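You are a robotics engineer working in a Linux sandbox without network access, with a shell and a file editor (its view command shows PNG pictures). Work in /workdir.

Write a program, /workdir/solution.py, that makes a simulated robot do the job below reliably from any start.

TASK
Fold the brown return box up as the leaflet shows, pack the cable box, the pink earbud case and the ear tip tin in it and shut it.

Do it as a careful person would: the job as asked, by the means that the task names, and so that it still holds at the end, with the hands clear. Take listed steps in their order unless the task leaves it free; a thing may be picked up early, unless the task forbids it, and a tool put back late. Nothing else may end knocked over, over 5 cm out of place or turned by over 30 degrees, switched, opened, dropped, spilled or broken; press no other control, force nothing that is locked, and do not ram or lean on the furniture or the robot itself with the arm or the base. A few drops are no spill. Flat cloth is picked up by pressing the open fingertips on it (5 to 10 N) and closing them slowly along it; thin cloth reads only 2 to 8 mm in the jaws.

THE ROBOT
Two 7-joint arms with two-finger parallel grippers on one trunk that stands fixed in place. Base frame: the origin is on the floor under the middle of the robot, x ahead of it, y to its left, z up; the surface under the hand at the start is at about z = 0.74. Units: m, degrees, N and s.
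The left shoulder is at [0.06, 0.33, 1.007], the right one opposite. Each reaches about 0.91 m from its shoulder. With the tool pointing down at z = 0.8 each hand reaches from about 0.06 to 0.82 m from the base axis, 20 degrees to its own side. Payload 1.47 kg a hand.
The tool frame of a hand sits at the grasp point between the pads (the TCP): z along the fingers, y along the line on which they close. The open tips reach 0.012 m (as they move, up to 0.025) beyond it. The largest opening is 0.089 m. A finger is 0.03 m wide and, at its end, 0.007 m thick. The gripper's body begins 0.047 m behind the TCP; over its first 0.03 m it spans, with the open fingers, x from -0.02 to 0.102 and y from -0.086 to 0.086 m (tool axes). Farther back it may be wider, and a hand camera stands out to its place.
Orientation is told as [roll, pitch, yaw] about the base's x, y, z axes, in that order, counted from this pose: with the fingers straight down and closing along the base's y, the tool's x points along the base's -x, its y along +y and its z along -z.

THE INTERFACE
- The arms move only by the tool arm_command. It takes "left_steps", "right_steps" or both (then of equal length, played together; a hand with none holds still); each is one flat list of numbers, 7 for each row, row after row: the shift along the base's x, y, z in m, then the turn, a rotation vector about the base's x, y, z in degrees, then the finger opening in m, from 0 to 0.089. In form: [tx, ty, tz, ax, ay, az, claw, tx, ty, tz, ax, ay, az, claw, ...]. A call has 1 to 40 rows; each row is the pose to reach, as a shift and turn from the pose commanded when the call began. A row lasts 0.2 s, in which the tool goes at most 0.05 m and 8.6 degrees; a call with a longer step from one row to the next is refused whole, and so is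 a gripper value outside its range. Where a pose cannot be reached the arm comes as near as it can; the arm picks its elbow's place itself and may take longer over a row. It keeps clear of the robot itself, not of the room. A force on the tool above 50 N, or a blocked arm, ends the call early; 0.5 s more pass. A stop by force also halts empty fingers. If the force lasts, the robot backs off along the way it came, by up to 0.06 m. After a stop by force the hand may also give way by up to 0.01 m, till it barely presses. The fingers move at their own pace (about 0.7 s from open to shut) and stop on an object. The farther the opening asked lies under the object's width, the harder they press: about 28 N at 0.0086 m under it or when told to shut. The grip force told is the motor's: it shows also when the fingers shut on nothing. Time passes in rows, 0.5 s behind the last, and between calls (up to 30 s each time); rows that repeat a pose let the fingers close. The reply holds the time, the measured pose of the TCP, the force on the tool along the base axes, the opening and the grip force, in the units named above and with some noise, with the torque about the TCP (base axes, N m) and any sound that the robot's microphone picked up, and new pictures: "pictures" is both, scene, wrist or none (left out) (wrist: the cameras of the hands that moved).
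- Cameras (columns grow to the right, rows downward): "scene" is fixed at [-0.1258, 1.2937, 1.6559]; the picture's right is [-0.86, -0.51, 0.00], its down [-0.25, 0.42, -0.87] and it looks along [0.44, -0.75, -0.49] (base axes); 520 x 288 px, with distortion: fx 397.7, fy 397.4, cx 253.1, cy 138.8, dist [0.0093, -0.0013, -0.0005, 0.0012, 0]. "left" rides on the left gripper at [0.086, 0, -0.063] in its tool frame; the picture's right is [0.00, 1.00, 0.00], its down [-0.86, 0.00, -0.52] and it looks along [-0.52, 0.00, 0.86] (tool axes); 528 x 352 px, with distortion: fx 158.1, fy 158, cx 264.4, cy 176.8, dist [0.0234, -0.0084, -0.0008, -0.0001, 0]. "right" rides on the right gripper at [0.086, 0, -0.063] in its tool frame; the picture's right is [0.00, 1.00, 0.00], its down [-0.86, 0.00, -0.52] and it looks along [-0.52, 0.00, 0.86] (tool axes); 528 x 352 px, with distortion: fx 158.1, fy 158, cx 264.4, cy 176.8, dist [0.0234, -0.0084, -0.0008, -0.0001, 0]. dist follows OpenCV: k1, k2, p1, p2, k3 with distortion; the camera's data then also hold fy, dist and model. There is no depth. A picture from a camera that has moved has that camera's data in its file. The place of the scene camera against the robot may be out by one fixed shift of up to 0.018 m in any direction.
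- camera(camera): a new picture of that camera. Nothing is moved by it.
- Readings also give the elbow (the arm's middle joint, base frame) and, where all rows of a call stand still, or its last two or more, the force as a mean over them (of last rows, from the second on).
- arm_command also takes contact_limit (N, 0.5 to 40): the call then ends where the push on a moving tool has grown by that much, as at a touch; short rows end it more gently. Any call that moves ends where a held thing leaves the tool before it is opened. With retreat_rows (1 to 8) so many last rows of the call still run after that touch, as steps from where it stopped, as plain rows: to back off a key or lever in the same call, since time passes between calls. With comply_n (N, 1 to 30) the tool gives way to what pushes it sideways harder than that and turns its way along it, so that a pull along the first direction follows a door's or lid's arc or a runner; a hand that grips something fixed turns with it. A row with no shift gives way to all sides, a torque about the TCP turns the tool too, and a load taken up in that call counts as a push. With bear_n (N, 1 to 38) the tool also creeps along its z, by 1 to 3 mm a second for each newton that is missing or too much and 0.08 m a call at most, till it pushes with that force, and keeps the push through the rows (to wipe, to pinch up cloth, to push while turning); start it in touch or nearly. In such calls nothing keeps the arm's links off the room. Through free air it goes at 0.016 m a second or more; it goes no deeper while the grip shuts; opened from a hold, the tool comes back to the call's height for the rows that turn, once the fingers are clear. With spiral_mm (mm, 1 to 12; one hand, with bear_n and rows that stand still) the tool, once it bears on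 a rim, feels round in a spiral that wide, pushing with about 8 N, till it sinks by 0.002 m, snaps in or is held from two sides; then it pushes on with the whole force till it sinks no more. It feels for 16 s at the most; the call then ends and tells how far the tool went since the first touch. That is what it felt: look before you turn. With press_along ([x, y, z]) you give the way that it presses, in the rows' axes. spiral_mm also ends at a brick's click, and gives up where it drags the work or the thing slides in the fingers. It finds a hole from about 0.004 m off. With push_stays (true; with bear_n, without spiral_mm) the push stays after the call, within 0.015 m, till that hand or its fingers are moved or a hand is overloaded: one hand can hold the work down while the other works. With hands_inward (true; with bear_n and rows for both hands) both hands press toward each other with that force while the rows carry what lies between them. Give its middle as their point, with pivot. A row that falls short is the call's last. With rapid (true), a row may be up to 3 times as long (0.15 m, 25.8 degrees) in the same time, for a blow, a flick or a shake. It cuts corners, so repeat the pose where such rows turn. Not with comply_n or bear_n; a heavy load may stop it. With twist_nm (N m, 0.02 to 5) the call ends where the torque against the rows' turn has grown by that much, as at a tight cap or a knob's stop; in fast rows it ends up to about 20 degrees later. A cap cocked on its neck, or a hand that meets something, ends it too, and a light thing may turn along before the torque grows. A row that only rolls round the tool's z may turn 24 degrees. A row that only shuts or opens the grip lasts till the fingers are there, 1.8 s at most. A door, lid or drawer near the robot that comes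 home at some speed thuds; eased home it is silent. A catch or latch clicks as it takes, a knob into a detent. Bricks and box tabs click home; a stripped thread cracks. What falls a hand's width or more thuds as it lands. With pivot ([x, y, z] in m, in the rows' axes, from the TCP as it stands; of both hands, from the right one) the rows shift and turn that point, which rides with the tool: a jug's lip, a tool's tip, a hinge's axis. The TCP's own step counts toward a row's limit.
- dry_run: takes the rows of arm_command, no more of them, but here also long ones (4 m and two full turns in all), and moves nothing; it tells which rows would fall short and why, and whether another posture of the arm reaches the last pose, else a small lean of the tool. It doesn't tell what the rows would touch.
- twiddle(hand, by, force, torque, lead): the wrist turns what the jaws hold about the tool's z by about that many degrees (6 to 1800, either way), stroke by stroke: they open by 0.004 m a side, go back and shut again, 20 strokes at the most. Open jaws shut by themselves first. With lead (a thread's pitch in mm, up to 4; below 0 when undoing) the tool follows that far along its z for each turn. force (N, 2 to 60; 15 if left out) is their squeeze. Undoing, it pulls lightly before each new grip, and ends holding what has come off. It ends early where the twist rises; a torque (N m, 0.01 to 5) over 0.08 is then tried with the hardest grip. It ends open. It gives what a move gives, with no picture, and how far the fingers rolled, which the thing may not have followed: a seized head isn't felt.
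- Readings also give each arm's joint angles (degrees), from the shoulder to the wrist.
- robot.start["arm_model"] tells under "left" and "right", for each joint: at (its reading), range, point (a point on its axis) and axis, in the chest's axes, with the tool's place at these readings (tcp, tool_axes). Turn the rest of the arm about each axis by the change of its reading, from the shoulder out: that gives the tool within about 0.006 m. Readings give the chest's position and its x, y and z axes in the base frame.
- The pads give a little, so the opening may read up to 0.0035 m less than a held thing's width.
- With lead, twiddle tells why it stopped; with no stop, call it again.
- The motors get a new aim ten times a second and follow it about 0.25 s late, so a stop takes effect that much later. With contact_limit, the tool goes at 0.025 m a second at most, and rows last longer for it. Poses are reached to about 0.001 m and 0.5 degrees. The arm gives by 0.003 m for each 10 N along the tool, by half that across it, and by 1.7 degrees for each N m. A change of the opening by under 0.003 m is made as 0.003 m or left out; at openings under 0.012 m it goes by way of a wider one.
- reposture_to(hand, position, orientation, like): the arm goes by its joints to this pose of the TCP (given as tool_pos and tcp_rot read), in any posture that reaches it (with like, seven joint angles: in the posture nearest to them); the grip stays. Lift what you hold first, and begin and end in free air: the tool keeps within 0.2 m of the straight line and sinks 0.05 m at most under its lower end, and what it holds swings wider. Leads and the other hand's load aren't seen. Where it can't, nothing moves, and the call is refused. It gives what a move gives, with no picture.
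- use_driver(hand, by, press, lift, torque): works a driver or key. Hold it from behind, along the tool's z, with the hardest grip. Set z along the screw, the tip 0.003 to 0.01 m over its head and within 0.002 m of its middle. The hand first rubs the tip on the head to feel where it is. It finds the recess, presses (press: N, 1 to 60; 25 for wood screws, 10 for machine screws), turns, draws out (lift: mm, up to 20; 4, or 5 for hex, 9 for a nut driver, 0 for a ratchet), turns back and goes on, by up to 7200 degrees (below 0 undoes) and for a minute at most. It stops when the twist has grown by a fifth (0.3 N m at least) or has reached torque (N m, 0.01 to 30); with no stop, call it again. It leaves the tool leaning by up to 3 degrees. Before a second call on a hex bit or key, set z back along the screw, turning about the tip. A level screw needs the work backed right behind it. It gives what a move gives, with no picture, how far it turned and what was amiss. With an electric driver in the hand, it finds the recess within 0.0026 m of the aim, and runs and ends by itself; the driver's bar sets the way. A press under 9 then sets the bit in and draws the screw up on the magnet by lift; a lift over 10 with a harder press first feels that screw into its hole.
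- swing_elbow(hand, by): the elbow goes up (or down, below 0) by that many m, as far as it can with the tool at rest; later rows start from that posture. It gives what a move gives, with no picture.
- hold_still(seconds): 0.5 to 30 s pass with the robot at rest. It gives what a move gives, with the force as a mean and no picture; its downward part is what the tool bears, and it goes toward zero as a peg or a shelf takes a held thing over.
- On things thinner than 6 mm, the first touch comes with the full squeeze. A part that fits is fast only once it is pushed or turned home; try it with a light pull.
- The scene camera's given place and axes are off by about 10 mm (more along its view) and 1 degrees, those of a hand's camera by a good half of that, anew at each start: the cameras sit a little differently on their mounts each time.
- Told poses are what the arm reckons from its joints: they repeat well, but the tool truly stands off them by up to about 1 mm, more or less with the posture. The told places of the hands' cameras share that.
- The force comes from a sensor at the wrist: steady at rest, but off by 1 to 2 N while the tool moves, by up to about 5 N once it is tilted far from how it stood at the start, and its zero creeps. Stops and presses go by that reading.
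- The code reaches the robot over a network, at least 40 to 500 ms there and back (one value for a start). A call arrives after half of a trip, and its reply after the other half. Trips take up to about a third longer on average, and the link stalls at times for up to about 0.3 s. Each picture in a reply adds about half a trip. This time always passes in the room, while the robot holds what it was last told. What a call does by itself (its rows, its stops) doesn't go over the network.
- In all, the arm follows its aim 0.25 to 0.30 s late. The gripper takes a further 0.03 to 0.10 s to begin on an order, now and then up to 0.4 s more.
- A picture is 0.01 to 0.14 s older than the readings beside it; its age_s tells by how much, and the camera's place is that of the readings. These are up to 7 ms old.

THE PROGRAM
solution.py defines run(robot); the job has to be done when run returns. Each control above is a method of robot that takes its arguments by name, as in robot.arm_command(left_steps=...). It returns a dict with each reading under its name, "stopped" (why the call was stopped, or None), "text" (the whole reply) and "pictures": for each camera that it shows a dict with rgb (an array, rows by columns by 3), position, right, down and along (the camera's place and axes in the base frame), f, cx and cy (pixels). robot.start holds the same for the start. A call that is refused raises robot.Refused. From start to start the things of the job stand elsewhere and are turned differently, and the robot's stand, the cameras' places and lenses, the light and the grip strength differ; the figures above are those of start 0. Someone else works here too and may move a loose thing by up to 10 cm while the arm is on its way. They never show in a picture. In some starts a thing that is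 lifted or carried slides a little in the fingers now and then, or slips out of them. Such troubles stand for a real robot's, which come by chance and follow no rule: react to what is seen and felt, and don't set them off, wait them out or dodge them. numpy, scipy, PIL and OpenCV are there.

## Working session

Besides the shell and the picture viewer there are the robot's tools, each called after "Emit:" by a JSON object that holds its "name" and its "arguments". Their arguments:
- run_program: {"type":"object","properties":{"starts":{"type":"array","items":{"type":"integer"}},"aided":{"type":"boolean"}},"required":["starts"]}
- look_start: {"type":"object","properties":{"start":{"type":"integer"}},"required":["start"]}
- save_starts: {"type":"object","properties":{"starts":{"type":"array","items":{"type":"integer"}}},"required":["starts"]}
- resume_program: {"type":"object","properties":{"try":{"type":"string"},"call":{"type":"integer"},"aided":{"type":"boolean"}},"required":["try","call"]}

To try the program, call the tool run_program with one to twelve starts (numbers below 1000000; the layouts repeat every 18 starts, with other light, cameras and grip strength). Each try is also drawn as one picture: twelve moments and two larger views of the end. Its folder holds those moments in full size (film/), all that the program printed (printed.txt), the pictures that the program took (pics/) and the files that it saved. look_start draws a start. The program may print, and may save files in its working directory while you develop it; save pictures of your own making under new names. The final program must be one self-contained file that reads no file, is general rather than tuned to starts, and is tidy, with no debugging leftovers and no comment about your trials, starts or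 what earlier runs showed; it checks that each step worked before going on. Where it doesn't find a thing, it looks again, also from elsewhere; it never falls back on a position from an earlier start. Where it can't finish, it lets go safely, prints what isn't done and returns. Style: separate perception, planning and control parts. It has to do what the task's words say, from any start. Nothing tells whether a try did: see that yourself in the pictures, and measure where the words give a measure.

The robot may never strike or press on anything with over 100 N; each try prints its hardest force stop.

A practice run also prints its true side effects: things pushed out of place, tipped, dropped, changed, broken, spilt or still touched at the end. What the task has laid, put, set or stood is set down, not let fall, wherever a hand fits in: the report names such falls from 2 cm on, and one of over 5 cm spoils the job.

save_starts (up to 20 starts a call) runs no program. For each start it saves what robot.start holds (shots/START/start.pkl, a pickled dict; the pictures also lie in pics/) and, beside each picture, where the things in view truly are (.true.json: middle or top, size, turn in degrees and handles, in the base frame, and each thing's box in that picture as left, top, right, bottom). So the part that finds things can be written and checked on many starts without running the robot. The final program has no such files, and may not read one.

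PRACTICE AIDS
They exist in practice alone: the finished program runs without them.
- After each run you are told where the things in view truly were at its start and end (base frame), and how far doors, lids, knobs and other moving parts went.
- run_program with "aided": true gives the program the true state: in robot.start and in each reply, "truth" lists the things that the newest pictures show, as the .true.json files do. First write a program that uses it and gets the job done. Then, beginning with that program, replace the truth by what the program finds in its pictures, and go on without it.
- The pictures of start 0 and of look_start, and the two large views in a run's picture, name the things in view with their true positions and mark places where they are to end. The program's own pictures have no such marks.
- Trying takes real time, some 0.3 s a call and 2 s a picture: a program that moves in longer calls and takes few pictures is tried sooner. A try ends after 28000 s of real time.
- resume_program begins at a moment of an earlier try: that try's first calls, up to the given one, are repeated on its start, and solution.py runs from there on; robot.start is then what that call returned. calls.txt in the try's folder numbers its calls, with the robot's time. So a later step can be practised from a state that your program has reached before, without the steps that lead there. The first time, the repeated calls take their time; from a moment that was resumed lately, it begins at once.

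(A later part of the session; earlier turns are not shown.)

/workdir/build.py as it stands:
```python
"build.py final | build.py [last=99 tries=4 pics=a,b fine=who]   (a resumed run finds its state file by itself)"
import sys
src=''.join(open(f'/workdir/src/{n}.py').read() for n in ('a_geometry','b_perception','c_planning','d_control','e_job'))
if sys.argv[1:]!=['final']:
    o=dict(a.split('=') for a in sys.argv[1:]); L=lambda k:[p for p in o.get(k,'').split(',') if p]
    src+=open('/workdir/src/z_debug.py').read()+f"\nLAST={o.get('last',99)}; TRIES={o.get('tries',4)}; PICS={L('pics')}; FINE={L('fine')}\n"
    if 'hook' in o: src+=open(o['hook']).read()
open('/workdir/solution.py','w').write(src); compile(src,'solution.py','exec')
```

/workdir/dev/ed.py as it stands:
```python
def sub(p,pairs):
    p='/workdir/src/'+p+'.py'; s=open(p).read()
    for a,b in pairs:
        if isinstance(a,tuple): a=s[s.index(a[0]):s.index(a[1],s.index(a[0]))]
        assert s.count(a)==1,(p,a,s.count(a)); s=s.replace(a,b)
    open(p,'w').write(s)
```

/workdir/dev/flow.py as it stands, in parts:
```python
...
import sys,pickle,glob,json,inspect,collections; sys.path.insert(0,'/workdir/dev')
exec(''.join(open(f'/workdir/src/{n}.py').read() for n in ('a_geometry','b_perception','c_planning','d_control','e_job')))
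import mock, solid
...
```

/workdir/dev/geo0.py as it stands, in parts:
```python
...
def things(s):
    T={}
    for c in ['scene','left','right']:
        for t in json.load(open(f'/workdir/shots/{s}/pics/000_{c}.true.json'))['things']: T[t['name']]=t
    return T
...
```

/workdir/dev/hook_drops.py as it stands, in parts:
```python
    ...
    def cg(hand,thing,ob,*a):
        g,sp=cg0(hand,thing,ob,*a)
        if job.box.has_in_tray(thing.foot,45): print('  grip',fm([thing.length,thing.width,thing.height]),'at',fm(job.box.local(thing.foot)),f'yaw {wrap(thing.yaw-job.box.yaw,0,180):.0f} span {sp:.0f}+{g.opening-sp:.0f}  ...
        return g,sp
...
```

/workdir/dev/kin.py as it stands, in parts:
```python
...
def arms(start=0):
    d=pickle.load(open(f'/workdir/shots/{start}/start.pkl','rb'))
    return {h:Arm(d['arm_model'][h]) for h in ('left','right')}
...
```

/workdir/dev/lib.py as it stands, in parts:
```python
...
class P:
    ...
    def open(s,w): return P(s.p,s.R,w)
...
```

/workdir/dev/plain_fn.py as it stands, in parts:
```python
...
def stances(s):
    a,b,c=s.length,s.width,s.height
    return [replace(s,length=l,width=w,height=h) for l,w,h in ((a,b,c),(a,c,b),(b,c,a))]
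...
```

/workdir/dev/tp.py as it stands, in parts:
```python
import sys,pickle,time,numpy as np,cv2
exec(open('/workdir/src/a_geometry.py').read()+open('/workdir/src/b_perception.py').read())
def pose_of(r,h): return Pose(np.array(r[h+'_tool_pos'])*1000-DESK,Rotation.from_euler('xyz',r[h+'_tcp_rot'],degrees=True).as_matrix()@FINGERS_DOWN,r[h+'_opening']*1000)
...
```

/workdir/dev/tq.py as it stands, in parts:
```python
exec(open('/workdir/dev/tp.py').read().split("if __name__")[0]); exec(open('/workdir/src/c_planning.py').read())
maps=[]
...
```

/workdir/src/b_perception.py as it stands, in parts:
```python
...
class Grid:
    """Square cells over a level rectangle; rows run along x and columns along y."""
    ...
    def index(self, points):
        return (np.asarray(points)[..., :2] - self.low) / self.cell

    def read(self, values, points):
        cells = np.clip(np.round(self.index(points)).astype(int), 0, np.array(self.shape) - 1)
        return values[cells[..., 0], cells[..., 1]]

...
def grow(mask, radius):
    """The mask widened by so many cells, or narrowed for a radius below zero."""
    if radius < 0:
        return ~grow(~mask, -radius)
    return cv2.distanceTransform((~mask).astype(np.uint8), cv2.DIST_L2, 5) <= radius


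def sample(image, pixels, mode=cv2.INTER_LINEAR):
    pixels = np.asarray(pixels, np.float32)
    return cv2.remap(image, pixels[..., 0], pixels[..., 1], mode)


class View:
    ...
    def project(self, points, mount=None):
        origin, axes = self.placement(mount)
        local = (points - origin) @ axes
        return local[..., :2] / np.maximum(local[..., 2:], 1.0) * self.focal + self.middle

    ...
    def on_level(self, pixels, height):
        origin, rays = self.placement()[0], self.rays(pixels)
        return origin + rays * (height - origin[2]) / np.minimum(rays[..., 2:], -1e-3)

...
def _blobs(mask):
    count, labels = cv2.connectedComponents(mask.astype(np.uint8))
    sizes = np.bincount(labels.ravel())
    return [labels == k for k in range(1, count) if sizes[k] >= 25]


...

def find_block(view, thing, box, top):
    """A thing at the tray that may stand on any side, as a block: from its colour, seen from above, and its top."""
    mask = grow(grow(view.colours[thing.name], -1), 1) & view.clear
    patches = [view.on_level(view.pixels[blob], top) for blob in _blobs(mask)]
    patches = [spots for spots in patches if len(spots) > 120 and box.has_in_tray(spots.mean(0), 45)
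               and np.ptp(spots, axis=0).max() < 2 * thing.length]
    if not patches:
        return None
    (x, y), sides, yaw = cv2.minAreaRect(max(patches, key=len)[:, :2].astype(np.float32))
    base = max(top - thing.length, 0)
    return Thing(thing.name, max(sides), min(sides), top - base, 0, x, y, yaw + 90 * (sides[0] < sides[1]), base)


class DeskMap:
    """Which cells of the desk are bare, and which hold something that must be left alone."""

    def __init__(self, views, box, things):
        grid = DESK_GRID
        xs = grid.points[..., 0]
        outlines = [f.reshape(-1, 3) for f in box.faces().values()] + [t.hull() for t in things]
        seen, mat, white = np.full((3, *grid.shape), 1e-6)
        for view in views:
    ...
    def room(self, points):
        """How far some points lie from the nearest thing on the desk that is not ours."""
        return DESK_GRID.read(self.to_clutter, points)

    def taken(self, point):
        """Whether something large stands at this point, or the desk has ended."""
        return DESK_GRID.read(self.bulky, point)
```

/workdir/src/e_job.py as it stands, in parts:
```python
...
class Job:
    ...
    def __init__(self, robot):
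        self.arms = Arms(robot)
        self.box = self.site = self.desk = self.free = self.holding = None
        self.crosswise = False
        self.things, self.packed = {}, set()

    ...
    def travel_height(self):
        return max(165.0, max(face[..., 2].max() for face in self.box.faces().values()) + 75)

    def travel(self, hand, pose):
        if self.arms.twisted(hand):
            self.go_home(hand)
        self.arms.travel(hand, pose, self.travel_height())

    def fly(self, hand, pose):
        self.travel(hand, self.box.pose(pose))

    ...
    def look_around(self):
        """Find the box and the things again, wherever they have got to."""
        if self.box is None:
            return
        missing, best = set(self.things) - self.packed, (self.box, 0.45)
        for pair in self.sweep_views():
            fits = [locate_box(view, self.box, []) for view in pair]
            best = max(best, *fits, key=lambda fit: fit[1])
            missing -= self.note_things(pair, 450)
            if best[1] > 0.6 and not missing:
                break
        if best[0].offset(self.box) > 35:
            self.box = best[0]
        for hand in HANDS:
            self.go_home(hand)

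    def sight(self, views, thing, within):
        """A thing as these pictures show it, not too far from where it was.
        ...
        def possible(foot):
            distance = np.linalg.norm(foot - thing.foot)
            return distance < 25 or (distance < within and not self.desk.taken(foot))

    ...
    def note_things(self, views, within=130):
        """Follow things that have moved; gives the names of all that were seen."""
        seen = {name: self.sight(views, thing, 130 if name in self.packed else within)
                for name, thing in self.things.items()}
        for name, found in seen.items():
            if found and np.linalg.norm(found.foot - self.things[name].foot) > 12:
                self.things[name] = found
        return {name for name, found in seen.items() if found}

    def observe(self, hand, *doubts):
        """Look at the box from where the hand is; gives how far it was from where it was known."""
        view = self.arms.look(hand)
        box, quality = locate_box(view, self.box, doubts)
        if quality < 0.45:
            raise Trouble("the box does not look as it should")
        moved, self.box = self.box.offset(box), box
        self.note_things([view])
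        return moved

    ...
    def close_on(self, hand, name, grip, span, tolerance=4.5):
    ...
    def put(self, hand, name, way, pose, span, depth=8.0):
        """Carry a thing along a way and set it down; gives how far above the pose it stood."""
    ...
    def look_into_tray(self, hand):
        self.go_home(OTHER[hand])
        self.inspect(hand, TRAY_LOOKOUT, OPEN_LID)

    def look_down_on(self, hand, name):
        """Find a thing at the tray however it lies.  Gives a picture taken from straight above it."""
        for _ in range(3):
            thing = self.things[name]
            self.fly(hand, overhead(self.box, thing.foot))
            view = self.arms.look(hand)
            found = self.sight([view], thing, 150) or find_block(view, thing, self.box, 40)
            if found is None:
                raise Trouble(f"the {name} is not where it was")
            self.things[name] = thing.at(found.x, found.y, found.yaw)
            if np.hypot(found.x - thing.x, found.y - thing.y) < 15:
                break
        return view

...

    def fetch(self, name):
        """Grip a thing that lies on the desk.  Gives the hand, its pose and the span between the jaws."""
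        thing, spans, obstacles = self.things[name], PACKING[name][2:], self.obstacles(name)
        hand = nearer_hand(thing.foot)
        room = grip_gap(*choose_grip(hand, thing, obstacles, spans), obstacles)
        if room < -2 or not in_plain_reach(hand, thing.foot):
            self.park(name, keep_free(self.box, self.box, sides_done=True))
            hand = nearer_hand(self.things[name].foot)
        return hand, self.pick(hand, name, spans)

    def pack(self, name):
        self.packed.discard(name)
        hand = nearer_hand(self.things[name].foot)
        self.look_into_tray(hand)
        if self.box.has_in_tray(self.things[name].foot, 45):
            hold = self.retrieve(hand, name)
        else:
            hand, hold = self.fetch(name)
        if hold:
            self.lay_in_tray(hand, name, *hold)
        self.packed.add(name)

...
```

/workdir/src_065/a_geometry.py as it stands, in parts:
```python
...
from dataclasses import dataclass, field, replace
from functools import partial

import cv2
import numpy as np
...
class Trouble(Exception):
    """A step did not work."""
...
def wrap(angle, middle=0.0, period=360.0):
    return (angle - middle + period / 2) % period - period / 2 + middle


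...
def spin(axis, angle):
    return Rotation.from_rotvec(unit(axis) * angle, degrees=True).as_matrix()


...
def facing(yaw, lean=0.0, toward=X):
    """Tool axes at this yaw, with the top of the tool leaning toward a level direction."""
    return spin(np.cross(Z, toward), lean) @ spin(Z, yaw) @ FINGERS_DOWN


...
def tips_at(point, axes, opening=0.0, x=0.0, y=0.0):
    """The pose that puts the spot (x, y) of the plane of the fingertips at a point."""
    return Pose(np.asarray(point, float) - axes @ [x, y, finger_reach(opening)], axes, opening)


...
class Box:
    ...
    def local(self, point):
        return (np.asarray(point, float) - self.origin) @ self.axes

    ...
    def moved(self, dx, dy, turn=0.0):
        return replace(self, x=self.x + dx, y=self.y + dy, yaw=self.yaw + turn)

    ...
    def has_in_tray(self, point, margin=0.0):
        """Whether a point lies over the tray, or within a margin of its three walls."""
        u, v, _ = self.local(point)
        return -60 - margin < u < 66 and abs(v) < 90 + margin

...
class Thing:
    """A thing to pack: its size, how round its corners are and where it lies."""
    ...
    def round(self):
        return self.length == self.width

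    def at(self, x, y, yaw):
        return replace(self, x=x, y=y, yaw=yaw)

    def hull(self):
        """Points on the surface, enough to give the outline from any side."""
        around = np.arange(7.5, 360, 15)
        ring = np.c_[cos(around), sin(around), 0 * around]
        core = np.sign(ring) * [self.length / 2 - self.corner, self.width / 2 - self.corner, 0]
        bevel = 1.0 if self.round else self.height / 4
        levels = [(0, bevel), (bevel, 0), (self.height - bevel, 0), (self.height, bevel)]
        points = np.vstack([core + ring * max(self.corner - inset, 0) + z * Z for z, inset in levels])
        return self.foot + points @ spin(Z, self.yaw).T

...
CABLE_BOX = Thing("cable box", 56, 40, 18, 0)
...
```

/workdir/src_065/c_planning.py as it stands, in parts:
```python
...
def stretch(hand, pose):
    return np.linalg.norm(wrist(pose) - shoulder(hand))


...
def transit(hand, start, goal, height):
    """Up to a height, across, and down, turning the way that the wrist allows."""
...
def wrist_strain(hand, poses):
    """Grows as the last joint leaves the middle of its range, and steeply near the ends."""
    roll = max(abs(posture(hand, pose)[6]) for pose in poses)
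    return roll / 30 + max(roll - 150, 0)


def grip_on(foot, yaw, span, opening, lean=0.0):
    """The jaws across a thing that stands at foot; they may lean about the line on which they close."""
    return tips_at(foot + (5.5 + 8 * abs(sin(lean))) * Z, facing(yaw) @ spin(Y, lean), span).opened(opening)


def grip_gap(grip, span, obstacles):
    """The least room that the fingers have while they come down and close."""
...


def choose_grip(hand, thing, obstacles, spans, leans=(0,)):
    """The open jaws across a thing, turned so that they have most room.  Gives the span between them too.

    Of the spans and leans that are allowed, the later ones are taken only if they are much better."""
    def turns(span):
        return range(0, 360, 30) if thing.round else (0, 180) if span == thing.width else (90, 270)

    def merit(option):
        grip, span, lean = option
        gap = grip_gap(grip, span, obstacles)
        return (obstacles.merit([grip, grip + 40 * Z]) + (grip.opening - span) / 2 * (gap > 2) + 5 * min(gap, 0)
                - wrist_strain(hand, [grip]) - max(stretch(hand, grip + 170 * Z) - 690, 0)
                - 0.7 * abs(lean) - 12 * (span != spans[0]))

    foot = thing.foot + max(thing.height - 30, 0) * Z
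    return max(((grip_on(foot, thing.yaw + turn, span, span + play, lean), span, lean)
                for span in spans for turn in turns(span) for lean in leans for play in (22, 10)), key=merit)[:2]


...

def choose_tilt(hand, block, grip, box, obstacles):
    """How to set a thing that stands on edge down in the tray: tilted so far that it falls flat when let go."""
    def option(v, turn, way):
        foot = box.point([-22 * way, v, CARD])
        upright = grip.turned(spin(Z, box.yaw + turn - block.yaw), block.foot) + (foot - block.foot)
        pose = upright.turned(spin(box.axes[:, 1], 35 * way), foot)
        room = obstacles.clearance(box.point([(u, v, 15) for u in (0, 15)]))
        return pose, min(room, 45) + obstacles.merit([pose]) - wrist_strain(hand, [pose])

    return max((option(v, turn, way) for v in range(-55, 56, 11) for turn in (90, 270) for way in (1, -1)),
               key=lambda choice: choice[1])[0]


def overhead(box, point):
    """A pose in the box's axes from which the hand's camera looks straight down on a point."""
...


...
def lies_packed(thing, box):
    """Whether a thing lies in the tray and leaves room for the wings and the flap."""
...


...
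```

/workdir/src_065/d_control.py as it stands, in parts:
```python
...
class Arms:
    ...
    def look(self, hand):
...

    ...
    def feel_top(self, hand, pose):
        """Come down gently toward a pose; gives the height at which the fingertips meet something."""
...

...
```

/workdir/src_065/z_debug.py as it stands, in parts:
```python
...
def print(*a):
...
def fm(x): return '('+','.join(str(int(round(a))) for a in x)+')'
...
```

View /workdir/v/f.png

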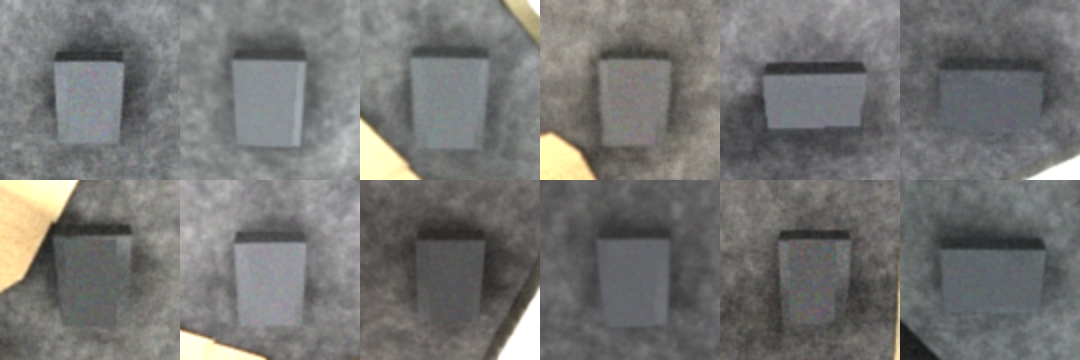

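```bash
cd /workdir && python3 - <<'E'
exec(open('dev/ed.py').read())
sub('a_geometry',[("""    def hull(self):
        \"\"\"Points on the surface,""","""    def stances(self):
        \"\"\"The thing as a block that lies flat, stands on its edge or stands on its end.\"\"\"
        sizes = (self.length, self.width, self.height)
        return [replace(self, length=a, width=b, height=sum(sizes) - a - b) for a, b in combinations(sizes, 2)]

    def hull(self):
        \"\"\"Points on the surface,"""),
("from functools import partial\n","from functools import partial\nfrom itertools import combinations, product\n")])
s=open('src/b_perception.py').read()
a=s.index('def find_block('); b=s.index('class DeskMap:')
s=s[:a]+'''def find_block(view, thing, possible, top):
    """A thing that may stand on any side, as a block: from its colour, seen from above, and its top."""
    mask = grow(grow(view.colours[thing.name], -1), 1) & view.clear
    patches = [view.on_level(view.pixels[blob], top) for blob in _blobs(mask)]
    patches = [spots for spots in patches if len(spots) > 120 and possible(spots.mean(0))
               and np.ptp(spots, axis=0).max() < 2 * thing.length]
    if not patches:
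        return None
    (x, y), sides, yaw = cv2.minAreaRect(max(patches, key=len)[:, :2].astype(np.float32))
    base = max(top - thing.length, 0)
    return Thing(thing.name, max(sides), min(sides), top - base, 0, x, y, yaw + 90 * (sides[0] < sides[1]), base)


def find_plain(view, blocks, desk):
    """One of some dark blocks, near its place on the mottled mat: its top is an even patch with sharp rims."""
    shading = np.log(view.light)
    dark = view.clear & view.grey & (view.light < 1.7) & ~desk.taken(view.on_level(view.pixels, 0))
    grid = Grid((-120, -120), (121, 121), 1.5)
    near = np.linalg.norm(grid.points, axis=-1) < 95
    best_score, best = 0.42, None
    for block, yaw in product(blocks, range(0, 180, 3)):
        points = grid.points @ spin(Z, yaw).T + [block.x, block.y, block.height]
        pixels = view.project(points)
        shade, usable = sample(shading, pixels), sample(dark.astype(np.float32), pixels)
        sides = np.array([block.length, block.width]) / grid.cell
        rows, columns = (2 * ((sides - [9, 3]) // 2) + 1).astype(int)
        bumps = abs(np.roll(shade, 3, 0) + np.roll(shade, -3, 0) - 2 * shade)
        usual = np.median(np.r_[bumps[usable > 0.99], 0.05])
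        score = block.length * block.width / 16000 - cv2.blur(bumps, (columns, rows)) / usual
        for axis, window in enumerate(((columns, 1), (1, rows))):
            line = cv2.blur(shade, window)
            rim = np.minimum(abs(np.roll(line, 1, axis) - np.roll(line, -1, axis)) / 0.1, 1)
            score += sum(np.roll(rim, way * round(sides[axis] / 2), axis) for way in (1, -1)) / 4
        score *= near & (cv2.blur(usable, (columns, rows)) > 0.9)
        if score.max() > best_score:
            best_score, best = score.max(), block.at(*points.reshape(-1, 3)[score.argmax(), :2], yaw)
    return best


'''+s[b:]
open('src/b_perception.py','w').write(s)
s=open('src/c_planning.py').read()
a=s.index('def choose_grip('); b=s.index('def choose_tilt(')
s=s[:a]+'''def choose_grip(hand, thing, obstacles, spans, leans=(0,), shifts=(0,)):
    """The open jaws across a thing, turned so that they have most room.  Gives the span between them too.

    Of the spans, leans and sideways shifts that are allowed, the later ones are taken only if they are much better."""
    def turns(span):
        return range(0, 360, 30) if thing.round else (0, 180) if span == thing.width else (90, 270)

    def option(span, turn, lean, shift, play):
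        foot = thing.foot + max(thing.height - 30, 0) * Z + shift * spin(Z, thing.yaw + turn)[:, 0]
        grip = grip_on(foot, thing.yaw + turn, span, span + play, lean)
        gap = grip_gap(grip, span, obstacles)
        merit = (obstacles.merit([grip, grip + 40 * Z]) + play / 2 * (gap > 2) + 5 * min(gap, 0)
                 - wrist_strain(hand, [grip]) - max(stretch(hand, grip + 170 * Z) - 690, 0)
                 - 0.7 * abs(lean) - 1.2 * abs(shift) - 12 * (span != spans[0]))
        return grip, span, merit

    return max((option(span, *rest) for span in spans for rest in product(turns(span), leans, shifts, (22, 10))),
               key=lambda choice: choice[2])[:2]


def choose_touch(hand, thing, box, obstacles):
    """Shut fingers on top of a fallen thing, off its middle if a wall is near."""
    def option(turn, shift):
        pose = tips_at(thing.foot + thing.height * Z, facing(box.yaw + turn), y=shift)
        return pose, obstacles.merit([pose]) - wrist_strain(hand, [pose]) - abs(shift) / 2

    return max((option(*each) for each in product(range(0, 360, 90), (0, 6, -6))), key=lambda choice: choice[1])[0]


'''+s[b:]
open('src/c_planning.py','w').write(s)
s=open('src/e_job.py').read()
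a=s.index('    def look_down_on('); b=s.index('    def fetch(')
s=s[:a]+'''    def sight_block(self, view, thing, top=None):
        """A thing that has fallen and may stand on any side; `top` is its height, once that has been felt."""
        if thing.name != CABLE_BOX.name:
            return find_block(view, thing, lambda point: not self.desk.taken(point), top or 40)
        blocks = [block for block in thing.stances() if top is None or abs(block.height - top) < 14]
        return find_block(view, thing, self.box.has_in_tray, top or 40) or find_plain(view, blocks, self.desk)

    def look_down_on(self, hand, name):
        """Find a fallen thing however it lies.  Gives a picture taken from straight above it."""
        last_seen = self.things[name]
        for dx, dy in ((0, 0), (70, 0), (-70, 0), (0, 70), (0, -70)):
            thing = last_seen.at(last_seen.x + dx, last_seen.y + dy, 0)
            for _ in range(3):
                self.fly(hand, overhead(self.box, thing.foot))
                view = self.arms.look(hand)
                found = self.sight([view], thing, 150) or self.sight_block(view, thing)
                if found is None:
                    break
                centred = np.hypot(found.x - thing.x, found.y - thing.y) < 15
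                thing = self.things[name] = thing.at(found.x, found.y, found.yaw)
                if centred:
                    return view
        raise Trouble(f"the {name} is not where it was")

    def retrieve(self, hand, name):
        """Grip a fallen thing at the height at which it is felt; one on edge is laid flat in the tray first.

        Gives the hand's pose and the span, or None for a thing that lies packed where the jaws cannot get at it."""
        for _ in range(3):
            view = self.look_down_on(hand, name)
            thing, obstacles = self.things[name], self.obstacles(name)
            touch = choose_touch(hand, thing, self.box, obstacles)
            self.travel(hand, touch + 70 * Z)
            top = self.arms.feel_top(hand, touch)
            shape = (self.sight([view], replace(thing, z=max(top - thing.height, 0)), 25)
                     or self.sight_block(view, thing, top))
            if shape is None:
                raise Trouble(f"it is not clear how the {name} lies")
            flat = (shape.length, shape.width) == (thing.length, thing.width)
            shifts = (0,) if flat else (0, 11, -11)
            grip, span = choose_grip(hand, shape, obstacles, (shape.width, shape.length), shifts=shifts)
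            self.travel(hand, grip + 82 * Z)
            if flat and top < 45 and lies_packed(shape, self.box) and grip_gap(grip, span, obstacles) < -3:
                return None
            if flat:
                return self.close_on(hand, name, grip, span), span
            grip = self.close_on(hand, name, grip, span, tolerance=8)
            tilted = choose_tilt(hand, shape, grip, self.box, obstacles)
            height = grip.p[2] + 70 if self.box.local(shape.foot)[0] < 66 else self.travel_height()
            way = transit(hand, grip, tilted + 45 * Z, height)
            self.put(hand, name, way, tilted, self.arms.pose(hand).opening, depth=22)
            self.look_into_tray(hand)
        raise Trouble(f"the {name} does not lie flat")

'''+s[b:]
open('src/e_job.py','w').write(s)
sub('e_job',[("self.things, self.packed = {}, set()","self.things, self.packed, self.lost = {}, set(), set()"),
("        missing, best = set(self.things) - self.packed, (self.box, 0.45)\n","        self.lost, best = set(self.things) - self.packed, (self.box, 0.45)\n"),
("            missing -= self.note_things(pair, 450)\n            if best[1] > 0.6 and not missing:","            self.note_things(pair, 450)\n            if best[1] > 0.6 and not self.lost:"),
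(('        """Follow things that have moved; gives','    def observe('),'''        """Follow things that have moved."""
        for name, thing in self.things.items():
            found = self.sight(views, thing, 130 if name in self.packed else within)
            if found:
                self.lost.discard(name)
                self.things[name] = found if np.linalg.norm(found.foot - thing.foot) > 12 else thing

'''),
("        if self.box.has_in_tray(self.things[name].foot, 45):\n            hold","        if name in self.lost or self.box.has_in_tray(self.things[name].foot, 45):\n            hold"),
])
E
grep -n "def note_things" -A12 src/e_job.py; grep -n "note_things\|find_block\|sight_block" src/*.py dev/hook_*.py dev/flow.py | cut -c1-150; cat src/z_debug.py | sed -n 60,117p; cat dev/hook_drops.py
```

```text
190:    def note_things(self, views, within=130):
191-        """Follow things that have moved."""
192-        for name, thing in self.things.items():
193-            found = self.sight(views, thing, 130 if name in self.packed else within)
194-            if found:
195-                self.lost.discard(name)
196-                self.things[name] = found if np.linalg.norm(found.foot - thing.foot) > 12 else thing
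197-
198-    def observe(self, hand, *doubts):
199-        """Look at the box from where the hand is; gives how far it was from where it was known."""
200-        view = self.arms.look(hand)
201-        box, quality = locate_box(view, self.box, doubts)
202-        if quality < 0.45:
src/b_perception.py:381:def find_block(view, thing, possible, top):
src/e_job.py:169:            self.note_things(pair, 450)
src/e_job.py:190:    def note_things(self, views, within=130):
src/e_job.py:205:        self.note_things([view])
src/e_job.py:562:    def sight_block(self, view, thing, top=None):
src/e_job.py:565:            return find_block(view, thing, lambda point: not self.desk.taken(point), top or 40)
src/e_job.py:567:        return find_block(view, thing, self.box.has_in_tray, top or 40) or find_plain(view, blocks, self.desk)
src/e_job.py:577:                found = self.sight([view], thing, 150) or self.sight_block(view, thing)
src/e_job.py:597:                     or self.sight_block(view, thing, top))
src/z_debug.py:89:        if w!='note_things' or (f and np.linalg.norm(f.foot-thing.foot)>12):
        spy.pics=any(k in J['step'] for k in PICS) and not w.startswith('travel')
        stopped=send0(self,rows,options); o=''; B=job.box.axes if job.box else np.eye(3)
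        for h,g in rows[-1].items():
            p=self.pose(h); e=(p.p-g.p)@B; F=self.force(h)@B; x=''
            if fine: x+=f' at{fm(job.box.local(p.p+p.axes[:,2]*finger_reach(p.opening)))}'
            if abs(e).max()>1.9: x+=f' e{fm(e)}'
            if abs(F).max()>3.4: x+=f' F{fm(F)}'
            if abs(p.opening-g.opening)>1.9: x+=f' w{p.opening:.1f}'
            j=self.reply[h+'_joint angles']
            if max(abs(j[2]),abs(j[4]))>100 or abs(j[0])>130 or abs(j[6])>165: x+=f' J{fm(j)}'
            if x: o+=' '+h[0].upper()+x
        ex=[l[:150] for l in self.reply['text'].split('\n') if re.search('heard|out of reach|stopped in',l) and 'as much as was asked' not in l]
        a=spy.angles() if spy.pics else ''
        if not ex and not a and (w.startswith('set_down') or w.startswith('feel_') or w.startswith('carry_box') and 'F(' not in o and 'e(' not in o): return stopped
        if o or ex or a or stopped: print(f'  #{spy.n} {w}{o}', a, *ex, 'touch' if stopped and not ex else '')
        return stopped
    Arms._send=send
    look0=Arms.view; views=[]
    def view(self,hand,picture):
        v=look0(self,hand,picture); pickle.dump(dict(pic={**picture,'rgb':np.asarray(picture['rgb'])},hand=hand,balls=v.balls,mounts=self.mounts,box=job.box and (job.box.x,job.box.y,job.box.yaw,job.box.folds),truth=spy.truth,step=J['step']),open(f'view_{spy.n:03d}_{hand}.pkl','wb')); return v
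    Arms.view=view
    loc0=locate_box
    def loc(view,box,doubts,**k):
        b,q=loc0(view,box,doubts,**k); L=sorted({n for c in doubts for n in c[0]})
        print(f'  #{spy.n} see {view.hand[0].upper()} q{q:.2f} mv{box.offset(b):.1f}{spy.err(b)}',' '.join(f'{SHORT[n].lower()}={b.fold(n):.0f}' for n in L),'|',spy.angles()); return b,q
    globals()['locate_box']=loc
    find0=find_thing
    def find(views,thing,*a,**k):
        f=find0(views,thing,*a,**k); t=spy.truth.get(TT[thing.name]); w=[x.function for x in inspect.stack(0)[1:4] if x.function not in('sight','<dictcomp>','<listcomp>')][0]
        if w!='note_things' or (f and np.linalg.norm(f.foot-thing.foot)>12):
            print(f'  #{spy.n} {w} {thing.name}',f and fm([f.x,f.y,f.yaw]),('err'+fm([f.x-t['centre'][0]*1000,f.y-t['centre'][1]*1000,wrap(f.yaw-t['yaw'],0,180)*(not f.round)])) if f and t else '')
        return f
    globals()['find_thing']=find
    for nm in ('feel_desk','set_down','feel_top'):
        def mk(f0,nm=nm):
            def f(self,*a,**k): r=f0(self,*a,**k); print(f'  #{spy.n} {nm} {r:.1f}'); return r
            return f
        setattr(Arms,nm,mk(getattr(Arms,nm)))
    uw0=Arms.unwind
    def uw(self,h,p):
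        j=self.reply[h+'_joint angles']; t=spy.t; uw0(self,h,p)
        if job.box: print(f'  #{spy.n} unwind {h} {fm(j)} -> {fm(self.reply[h+"_joint angles"])} {spy.t-t:.0f}s')
    Arms.unwind=uw
    sc0=View.stray_card
    def sc(self,b): r=sc0(self,b); print(f'  stray {r:.3f}'); return r
    View.stray_card=sc
    steps=job.steps(); c0=time.process_time()
    if 'HOOK' in globals(): HOOK(job,spy,J,robot)
    try:
        for i,(name,step) in enumerate(steps):
            if i<FIRST: continue
            if i>LAST: break
            J['step']=name; print(f'[{i}] {name} call {spy.n} t={spy.t:.0f} cpu={time.process_time()-c0:.0f}', job.box and fm([job.box.x,job.box.y,job.box.yaw]),*[fm(job.arms.reply[h+'_joint angles'][0:5:2]) for h in HANDS])
            if job.box: pickle.dump(state(),open(f'state_{i:02d}.pkl','wb'))
            if not job.attempt(name,step,TRIES): print('FAILED',name); break
        else: job.withdraw(); print(f'DONE t={spy.t:.0f}'); spy.camera(camera='scene'); print(spy.angles())
        if job.box: pickle.dump(state(),open(f'state_end.pkl','wb'))
    except Exception: print(traceback.format_exc())

def HOOK(job,spy,J,robot):
    import random
    rnd=random.Random(SEED+int(job.box.x*7)); at0=job.attempt; put0=Job.put; S={'spot':None}
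    def tru(name):
        T=spy.truth[TT[name]]; return fm(job.box.local(np.array(T['centre'])*1000-DESK))
    def put(s,hand,name,way,pose,span,depth=8):
        if S['spot'] is None or depth>8: return put0(s,hand,name,way,pose,span,depth)
        (u,v,turn),S['spot']=S['spot'],None; A=s.arms; A.move({hand:way},pace=25,carrying=True); a=way[-1].turned(spin(Z,turn),way[-1].p); a=replace(a,p=s.box.point([u,v,a.p[2]]))
        A.move({hand:[a]},pace=25,rest=2); A.move({hand:[a.opened(min(span+24,89))]},rest=4); A.move({hand:[a]},rest=3)
        s.things[name]=held_thing(s.things[name],A.pose(hand),span); print('DROP',name,(u,v,turn)); raise Trouble('dropped')
    Job.put=put
    rt0=Job.retrieve
    def retrieve(s,hand,name): print('  retrieve; truly',tru(name)); return rt0(s,hand,name)
    Job.retrieve=retrieve
    cg0=choose_grip
    def cg(hand,thing,ob,*a):
        g,sp=cg0(hand,thing,ob,*a)
        if job.box.has_in_tray(thing.foot,45): print('  grip',fm([thing.length,thing.width,thing.height]),'at',fm(job.box.local(thing.foot)),f'yaw {wrap(thing.yaw-job.box.yaw,0,180):.0f} span {sp:.0f}+{g.opening-sp:.0f} gap {grip_gap(g,sp,ob):.0f} truly',tru(thing.name))
        return g,sp
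    globals()['choose_grip']=cg
    def attempt(name,step,tries):
        if not name.startswith('pack'): return at0(name,step,tries)
        J['name']=name[9:]
        for k in range(ROUNDS):
            kind=rnd.random(); d=rnd.uniform(-35,25)
            u,v=(round(-58-d),rnd.randint(-80,80)) if kind<.35 else (rnd.randint(-40,25),round((90+d)*rnd.choice((1,-1)))) if kind<.8 else (rnd.randint(-20,20),rnd.randint(-50,50))
            S['spot']=(u,v,rnd.choice((0,0,0,20,-30)))
            ok=at0(name,step,tries+1); print('RESULT',ok,J['name'],tru(J['name']),'box',fm([job.box.x,job.box.y,job.box.yaw]))
            if not ok: return False
        return True
    job.attempt=attempt
SEED=1; ROUNDS=3
```

```bash
cd /workdir && cat dl.sh; python3 - <<'E'
s=open('/workdir/dev/hook_drops.py').read()
s=s.replace("def cg(hand,thing,ob,*a):\n        g,sp=cg0(hand,thing,ob,*a)","def cg(hand,thing,ob,*a,**k):\n        g,sp=cg0(hand,thing,ob,*a,**k)")
s=s.replace("span {sp:.0f}+{g.opening-sp:.0f} gap","span {sp:.0f}+{g.opening-sp:.0f} off {np.linalg.norm((g.p-thing.foot)[:2]):.0f} gap")
s=s.replace("    def attempt(name,step,tries):","""    fp0=find_plain
    def fp(view,blocks,desk):
        f=fp0(view,blocks,desk); print(f'  #{spy.n} plain',[b.height for b in blocks],f and (f.height,fm(job.box.local(f.foot)),round(wrap(f.yaw-job.box.yaw,0,180)))); return f
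    globals()['find_plain']=fp
    def attempt(name,step,tries):""")
s=s.replace("for k in range(ROUNDS):","for k in range(ROUNDS[J['name']]):").replace("d=rnd.uniform(-35,25)","d=rnd.uniform(*DS)").replace("kind<.8 ","kind<2 ")
s=s.replace("if not ok: return False\n","if not ok: return False\n        if not ROUNDS[J['name']]: return at0(name,step,tries)\n")
s=s.replace("SEED=1; ROUNDS=3","SEED=2; DS=(-3,16); ROUNDS={'cable box':5,'earbud case':2,'ear tip tin':2}")
open('/workdir/dev/hook_out.py','w').write(s)
E
awk 'length>120{print FILENAME": "FNR": "length}' src/[a-e]*.py; timeout 500 python3 dev/flow.py 3 2>&1 | tail -2; python3 build.py tries=3 last=15 hook=dev/hook_out.py
```

```text
for d in "$@"; do echo == $d; grep -a -v -E 'see . q|travel|withdraw|sweep_views|None $|(put|close_on):[0-9]* . w[0-9.]* *$|note_things|retrieve' $d/out.txt | cut -c1-120 | uniq; done
pack the ear tip tin     gap 126 (3, travel)  max 616 (3, r)  min 233 (3, r) x 285 3 box 8 (3, r, put) roll 49 (3, r, put)
shut the lid             gap 29 (3, shut_lid)  max 632 (3, l)  min 408 (3, l) x 430 3 box -34 (3, r, shut_lid) roll 119 (3, l, shut_lid)
```

Emit:
{"name": "resume_program", "arguments": {"try": "061_start64", "call": 272, "aided": true}}

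```text
start 64: the program ran to its end; ended at 1671 s after 491 calls; force stops 0; side effects: none; picture: runs/068_start64/film.png
truly, at the start (base frame, m): brown return box middle [0.487, 0.007, 0.741], turned -72.0 degrees; cable box middle [0.381, -0.27, 0.749], turned 175.0 degrees; brown return box inside top [0.489, 0.007, 0.743], turned -72.0 degrees; pink earbud case middle [0.428, 0.248, 0.751], turned -151.0 degrees; ear tip tin middle [0.67, -0.169, 0.748], turned -50.0 degrees; brown return box left side middle [0.451, 0.118, 0.741], turned to 0.0 degrees (shut 90.0, open 0.0); brown return box left front ear middle [0.368, 0.091, 0.741], turned to -0.0 degrees (shut 90.0, open 0.0); brown return box left back ear middle [0.533, 0.144, 0.741], turned to 0.0 degrees (shut 90.0, open 0.0); brown return box right side middle [0.523, -0.104, 0.741], turned to 0.0 degrees (shut 90.0, open 0.0); brown return box right front ear middle [0.44, -0.131, 0.741], turned to -0.0 degrees (shut 90.0, open 0.0); brown return box front wall middle [0.405, -0.02, 0.741], turned to -0.0 degrees (shut 90.0, open 0.0); brown return box back wall middle [0.57, 0.034, 0.741], turned to -0.0 degrees (shut 90.0, open 0.0); brown return box left lid wing middle [0.618, 0.16, 0.741], turned to 0.0 degrees (shut 90.0, open 0.0); brown return box right back ear middle [0.605, -0.077, 0.741], turned to 0.0 degrees (shut 90.0, open 0.0); brown return box wall top middle [0.378, -0.029, 0.741], turned to -0.0 degrees (shut 90.0, open 0.0); brown return box inner wall middle [0.351, -0.037, 0.741], turned to -0.0 degrees (shut 90.0, open 0.0)
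truly, at the end (base frame, m): brown return box middle [0.505, 0.031, 0.741], turned -179.0 degrees; cable box middle [0.561, 0.031, 0.752], turned -89.0 degrees; brown return box inside top [0.505, 0.029, 0.743], turned -179.0 degrees; pink earbud case middle [0.502, 0.026, 0.754], turned -90.0 degrees; ear tip tin middle [0.453, 0.029, 0.751], turned -172.0 degrees; brown return box lid flap middle [0.507, -0.158, 0.861], turned to 59.8 degrees (shut 90.0, open 0.0); brown return box wall top middle [0.505, 0.089, 0.792], turned to 84.8 degrees (shut 90.0, open 0.0); brown return box inner wall middle [0.505, 0.086, 0.768], turned to 94.3 degrees (shut 90.0, open 0.0); brown return box front wall middle [0.505, 0.093, 0.767], turned to 89.5 degrees (shut 90.0, open 0.0); brown return box left side middle [0.596, 0.032, 0.767], turned to 91.3 degrees (shut 90.0, open 0.0); brown return box left back ear middle [0.569, -0.027, 0.766], turned to 90.1 degrees (shut 90.0, open 0.0); brown return box left lid wing middle [0.592, -0.106, 0.823], turned to 94.5 degrees (shut 90.0, open 0.0); brown return box right lid wing middle [0.421, -0.107, 0.823], turned to 94.8 degrees (shut 90.0, open 0.0); brown return box right front ear middle [0.443, 0.089, 0.766], turned to 89.6 degrees (shut 90.0, open 0.0); brown return box back wall middle [0.506, -0.051, 0.757], turned to 37.7 degrees (shut 90.0, open 0.0); brown return box lid middle [0.506, -0.115, 0.806], turned to -0.5 degrees (shut 90.0, open 0.0)
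truly, parts that move: brown return box left side turns from 90 (shut) to 0 (open) degrees: 0 at the start, 0 to 91.4 on the way, 91.3 at the end; brown return box left front ear turns from 90 (shut) to 0 (open) degrees: -0 at the start, -0 to 89.6 on the way, 89.6 at the end; brown return box left back ear turns from 90 (shut) to 0 (open) degrees: 0 at the start, 0 to 90.2 on the way, 90.1 at the end; brown return box right side turns from 90 (shut) to 0 (open) degrees: 0 at the start, 0 to 91.3 on the way, 91.3 at the end; brown return box right front ear turns from 90 (shut) to 0 (open) degrees: -0 at the start, -0 to 89.6 on the way, 89.6 at the end; brown return box front wall turns from 90 (shut) to 0 (open) degrees: -0 at the start, -0 to 89.5 on the way, 89.5 at the end; brown return box back wall turns from 90 (shut) to 0 (open) degrees: -0 at the start, -0 to 38.4 on the way, 37.7 at the end; brown return box left lid wing turns from 90 (shut) to 0 (open) degrees: 0 at the start, 0 to 94.5 on the way, 94.5 at the end
```

```bash
cd /workdir
sh dl.sh runs/068* | grep -v -E 'look_down_on|sight_closely|set_down|plain \[18, 40, 56\]' | cut -c1-110
```

```text
== runs/068_start64
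resumed 061_start64/state_13.pkl 1
[13] pack the cable box call 272 t=0 cpu=0 (502,24,-90) (-4,6,2) (25,13,-5)
DROP cable box (-1, 100, -30)
pack the cable box: dropped
  #316 feel_top 18.9
  #316 plain [18] (18, '(16,147,0)', 3)
RESULT True cable box (4,55,12) box (502,24,-90)
  #337 feel_top 21.5
  grip (56,40,18) at (5,55,3) yaw 0 span 56+10 off 0 gap -1 truly (4,55,12)
DROP cable box (-66, -55, 0)
pack the cable box: dropped
RESULT True cable box (3,54,12) box (502,24,-90)
  #393 feel_top 21.7
  grip (56,40,18) at (4,54,4) yaw 1 span 56+10 off 0 gap 0 truly (3,53,12)
DROP cable box (-38, -94, -30)
pack the cable box: dropped
  #432 feel_top 18.5
  #432 plain [18] (18, '(-52,-136,0)', 15)
RESULT True cable box (3,53,12) box (503,24,-91)
  #453 feel_top 21.6
  grip (56,40,18) at (4,53,4) yaw -1 span 56+10 off 0 gap 0 truly (3,53,12)
DROP cable box (10, 99, 0)
pack the cable box: dropped
RESULT True cable box (4,53,12) box (503,23,-91)
  #496 feel_top 21.5
  grip (56,40,18) at (5,53,3) yaw 1 span 56+10 off 0 gap -0 truly (4,53,12)
DROP cable box (-73, -9, 0)
pack the cable box: dropped
  #533 feel_top 56.3
  #533 plain [56] (56, '(-81,-8,0)', 88)
  grip (40,18,56) at (-81,-8,0) yaw 88 span 40+22 off 11 gap 12 truly (-81,-9,28)
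  #552 feel_top 21.3
  grip (56,40,18) at (-12,20,3) yaw -1 span 40+22 off 0 gap 18 truly (-15,22,12)
RESULT True cable box (0,54,12) box (507,24,-91)
[14] pack the earbud case call 566 t=1247 cpu=67 (507,24,-91) (8,29,-10) (10,0,0)
DROP earbud case (-39, 102, 20)
pack the earbud case: dropped
  #598 feel_top 43.6
  grip (56,26,44) at (-56,123,0) yaw 1 span 56+22 off 0 gap 13 truly (-57,122,21)
  #614 unwind left (-118,34,132,129,-26,77,26) -> (2,-20,1,130,0,71,2) 5s
  #620 feel_top 26.5
  grip (58,44,23) at (-16,-21,3) yaw 88 span 58+10 off 0 gap 2 truly (-18,-20,14)
RESULT True earbud case (11,0,14) box (504,31,-90)
  #641 feel_top 26.9
  grip (58,44,23) at (12,-1,4) yaw -2 span 58+22 off 0 gap 4 truly (11,0,14)
DROP earbud case (-65, 49, 0)
pack the earbud case: dropped
RESULT True earbud case (5,-3,14) box (505,31,-90)
[15] pack the ear tip tin call 677 t=1490 cpu=82 (505,31,-90) (26,8,-3) (2,8,3)
DROP ear tip tin (8, 94, 0)
pack the ear tip tin: dropped
  #706 feel_top 17.7
  grip (39,39,17) at (9,133,1) yaw -74 span 39+22 off 0 gap 14 truly (7,134,8)
RESULT True ear tip tin (2,-53,11) box (504,31,-90)
  #727 feel_top 20.8
  grip (39,39,17) at (3,-54,4) yaw -72 span 39+22 off 0 gap 5 truly (2,-52,11)
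DROP ear tip tin (-69, 15, -30)
pack the ear tip tin: dropped
RESULT True ear tip tin (2,-51,11) box (504,31,-90)
```

```bash
cd /workdir && python3 build.py final && rm -rf src_069 && cp -r src src_069 && md5sum solution.py
```

```text
fc65348bc80eefffd988b21a2c99a4ce  solution.py
```

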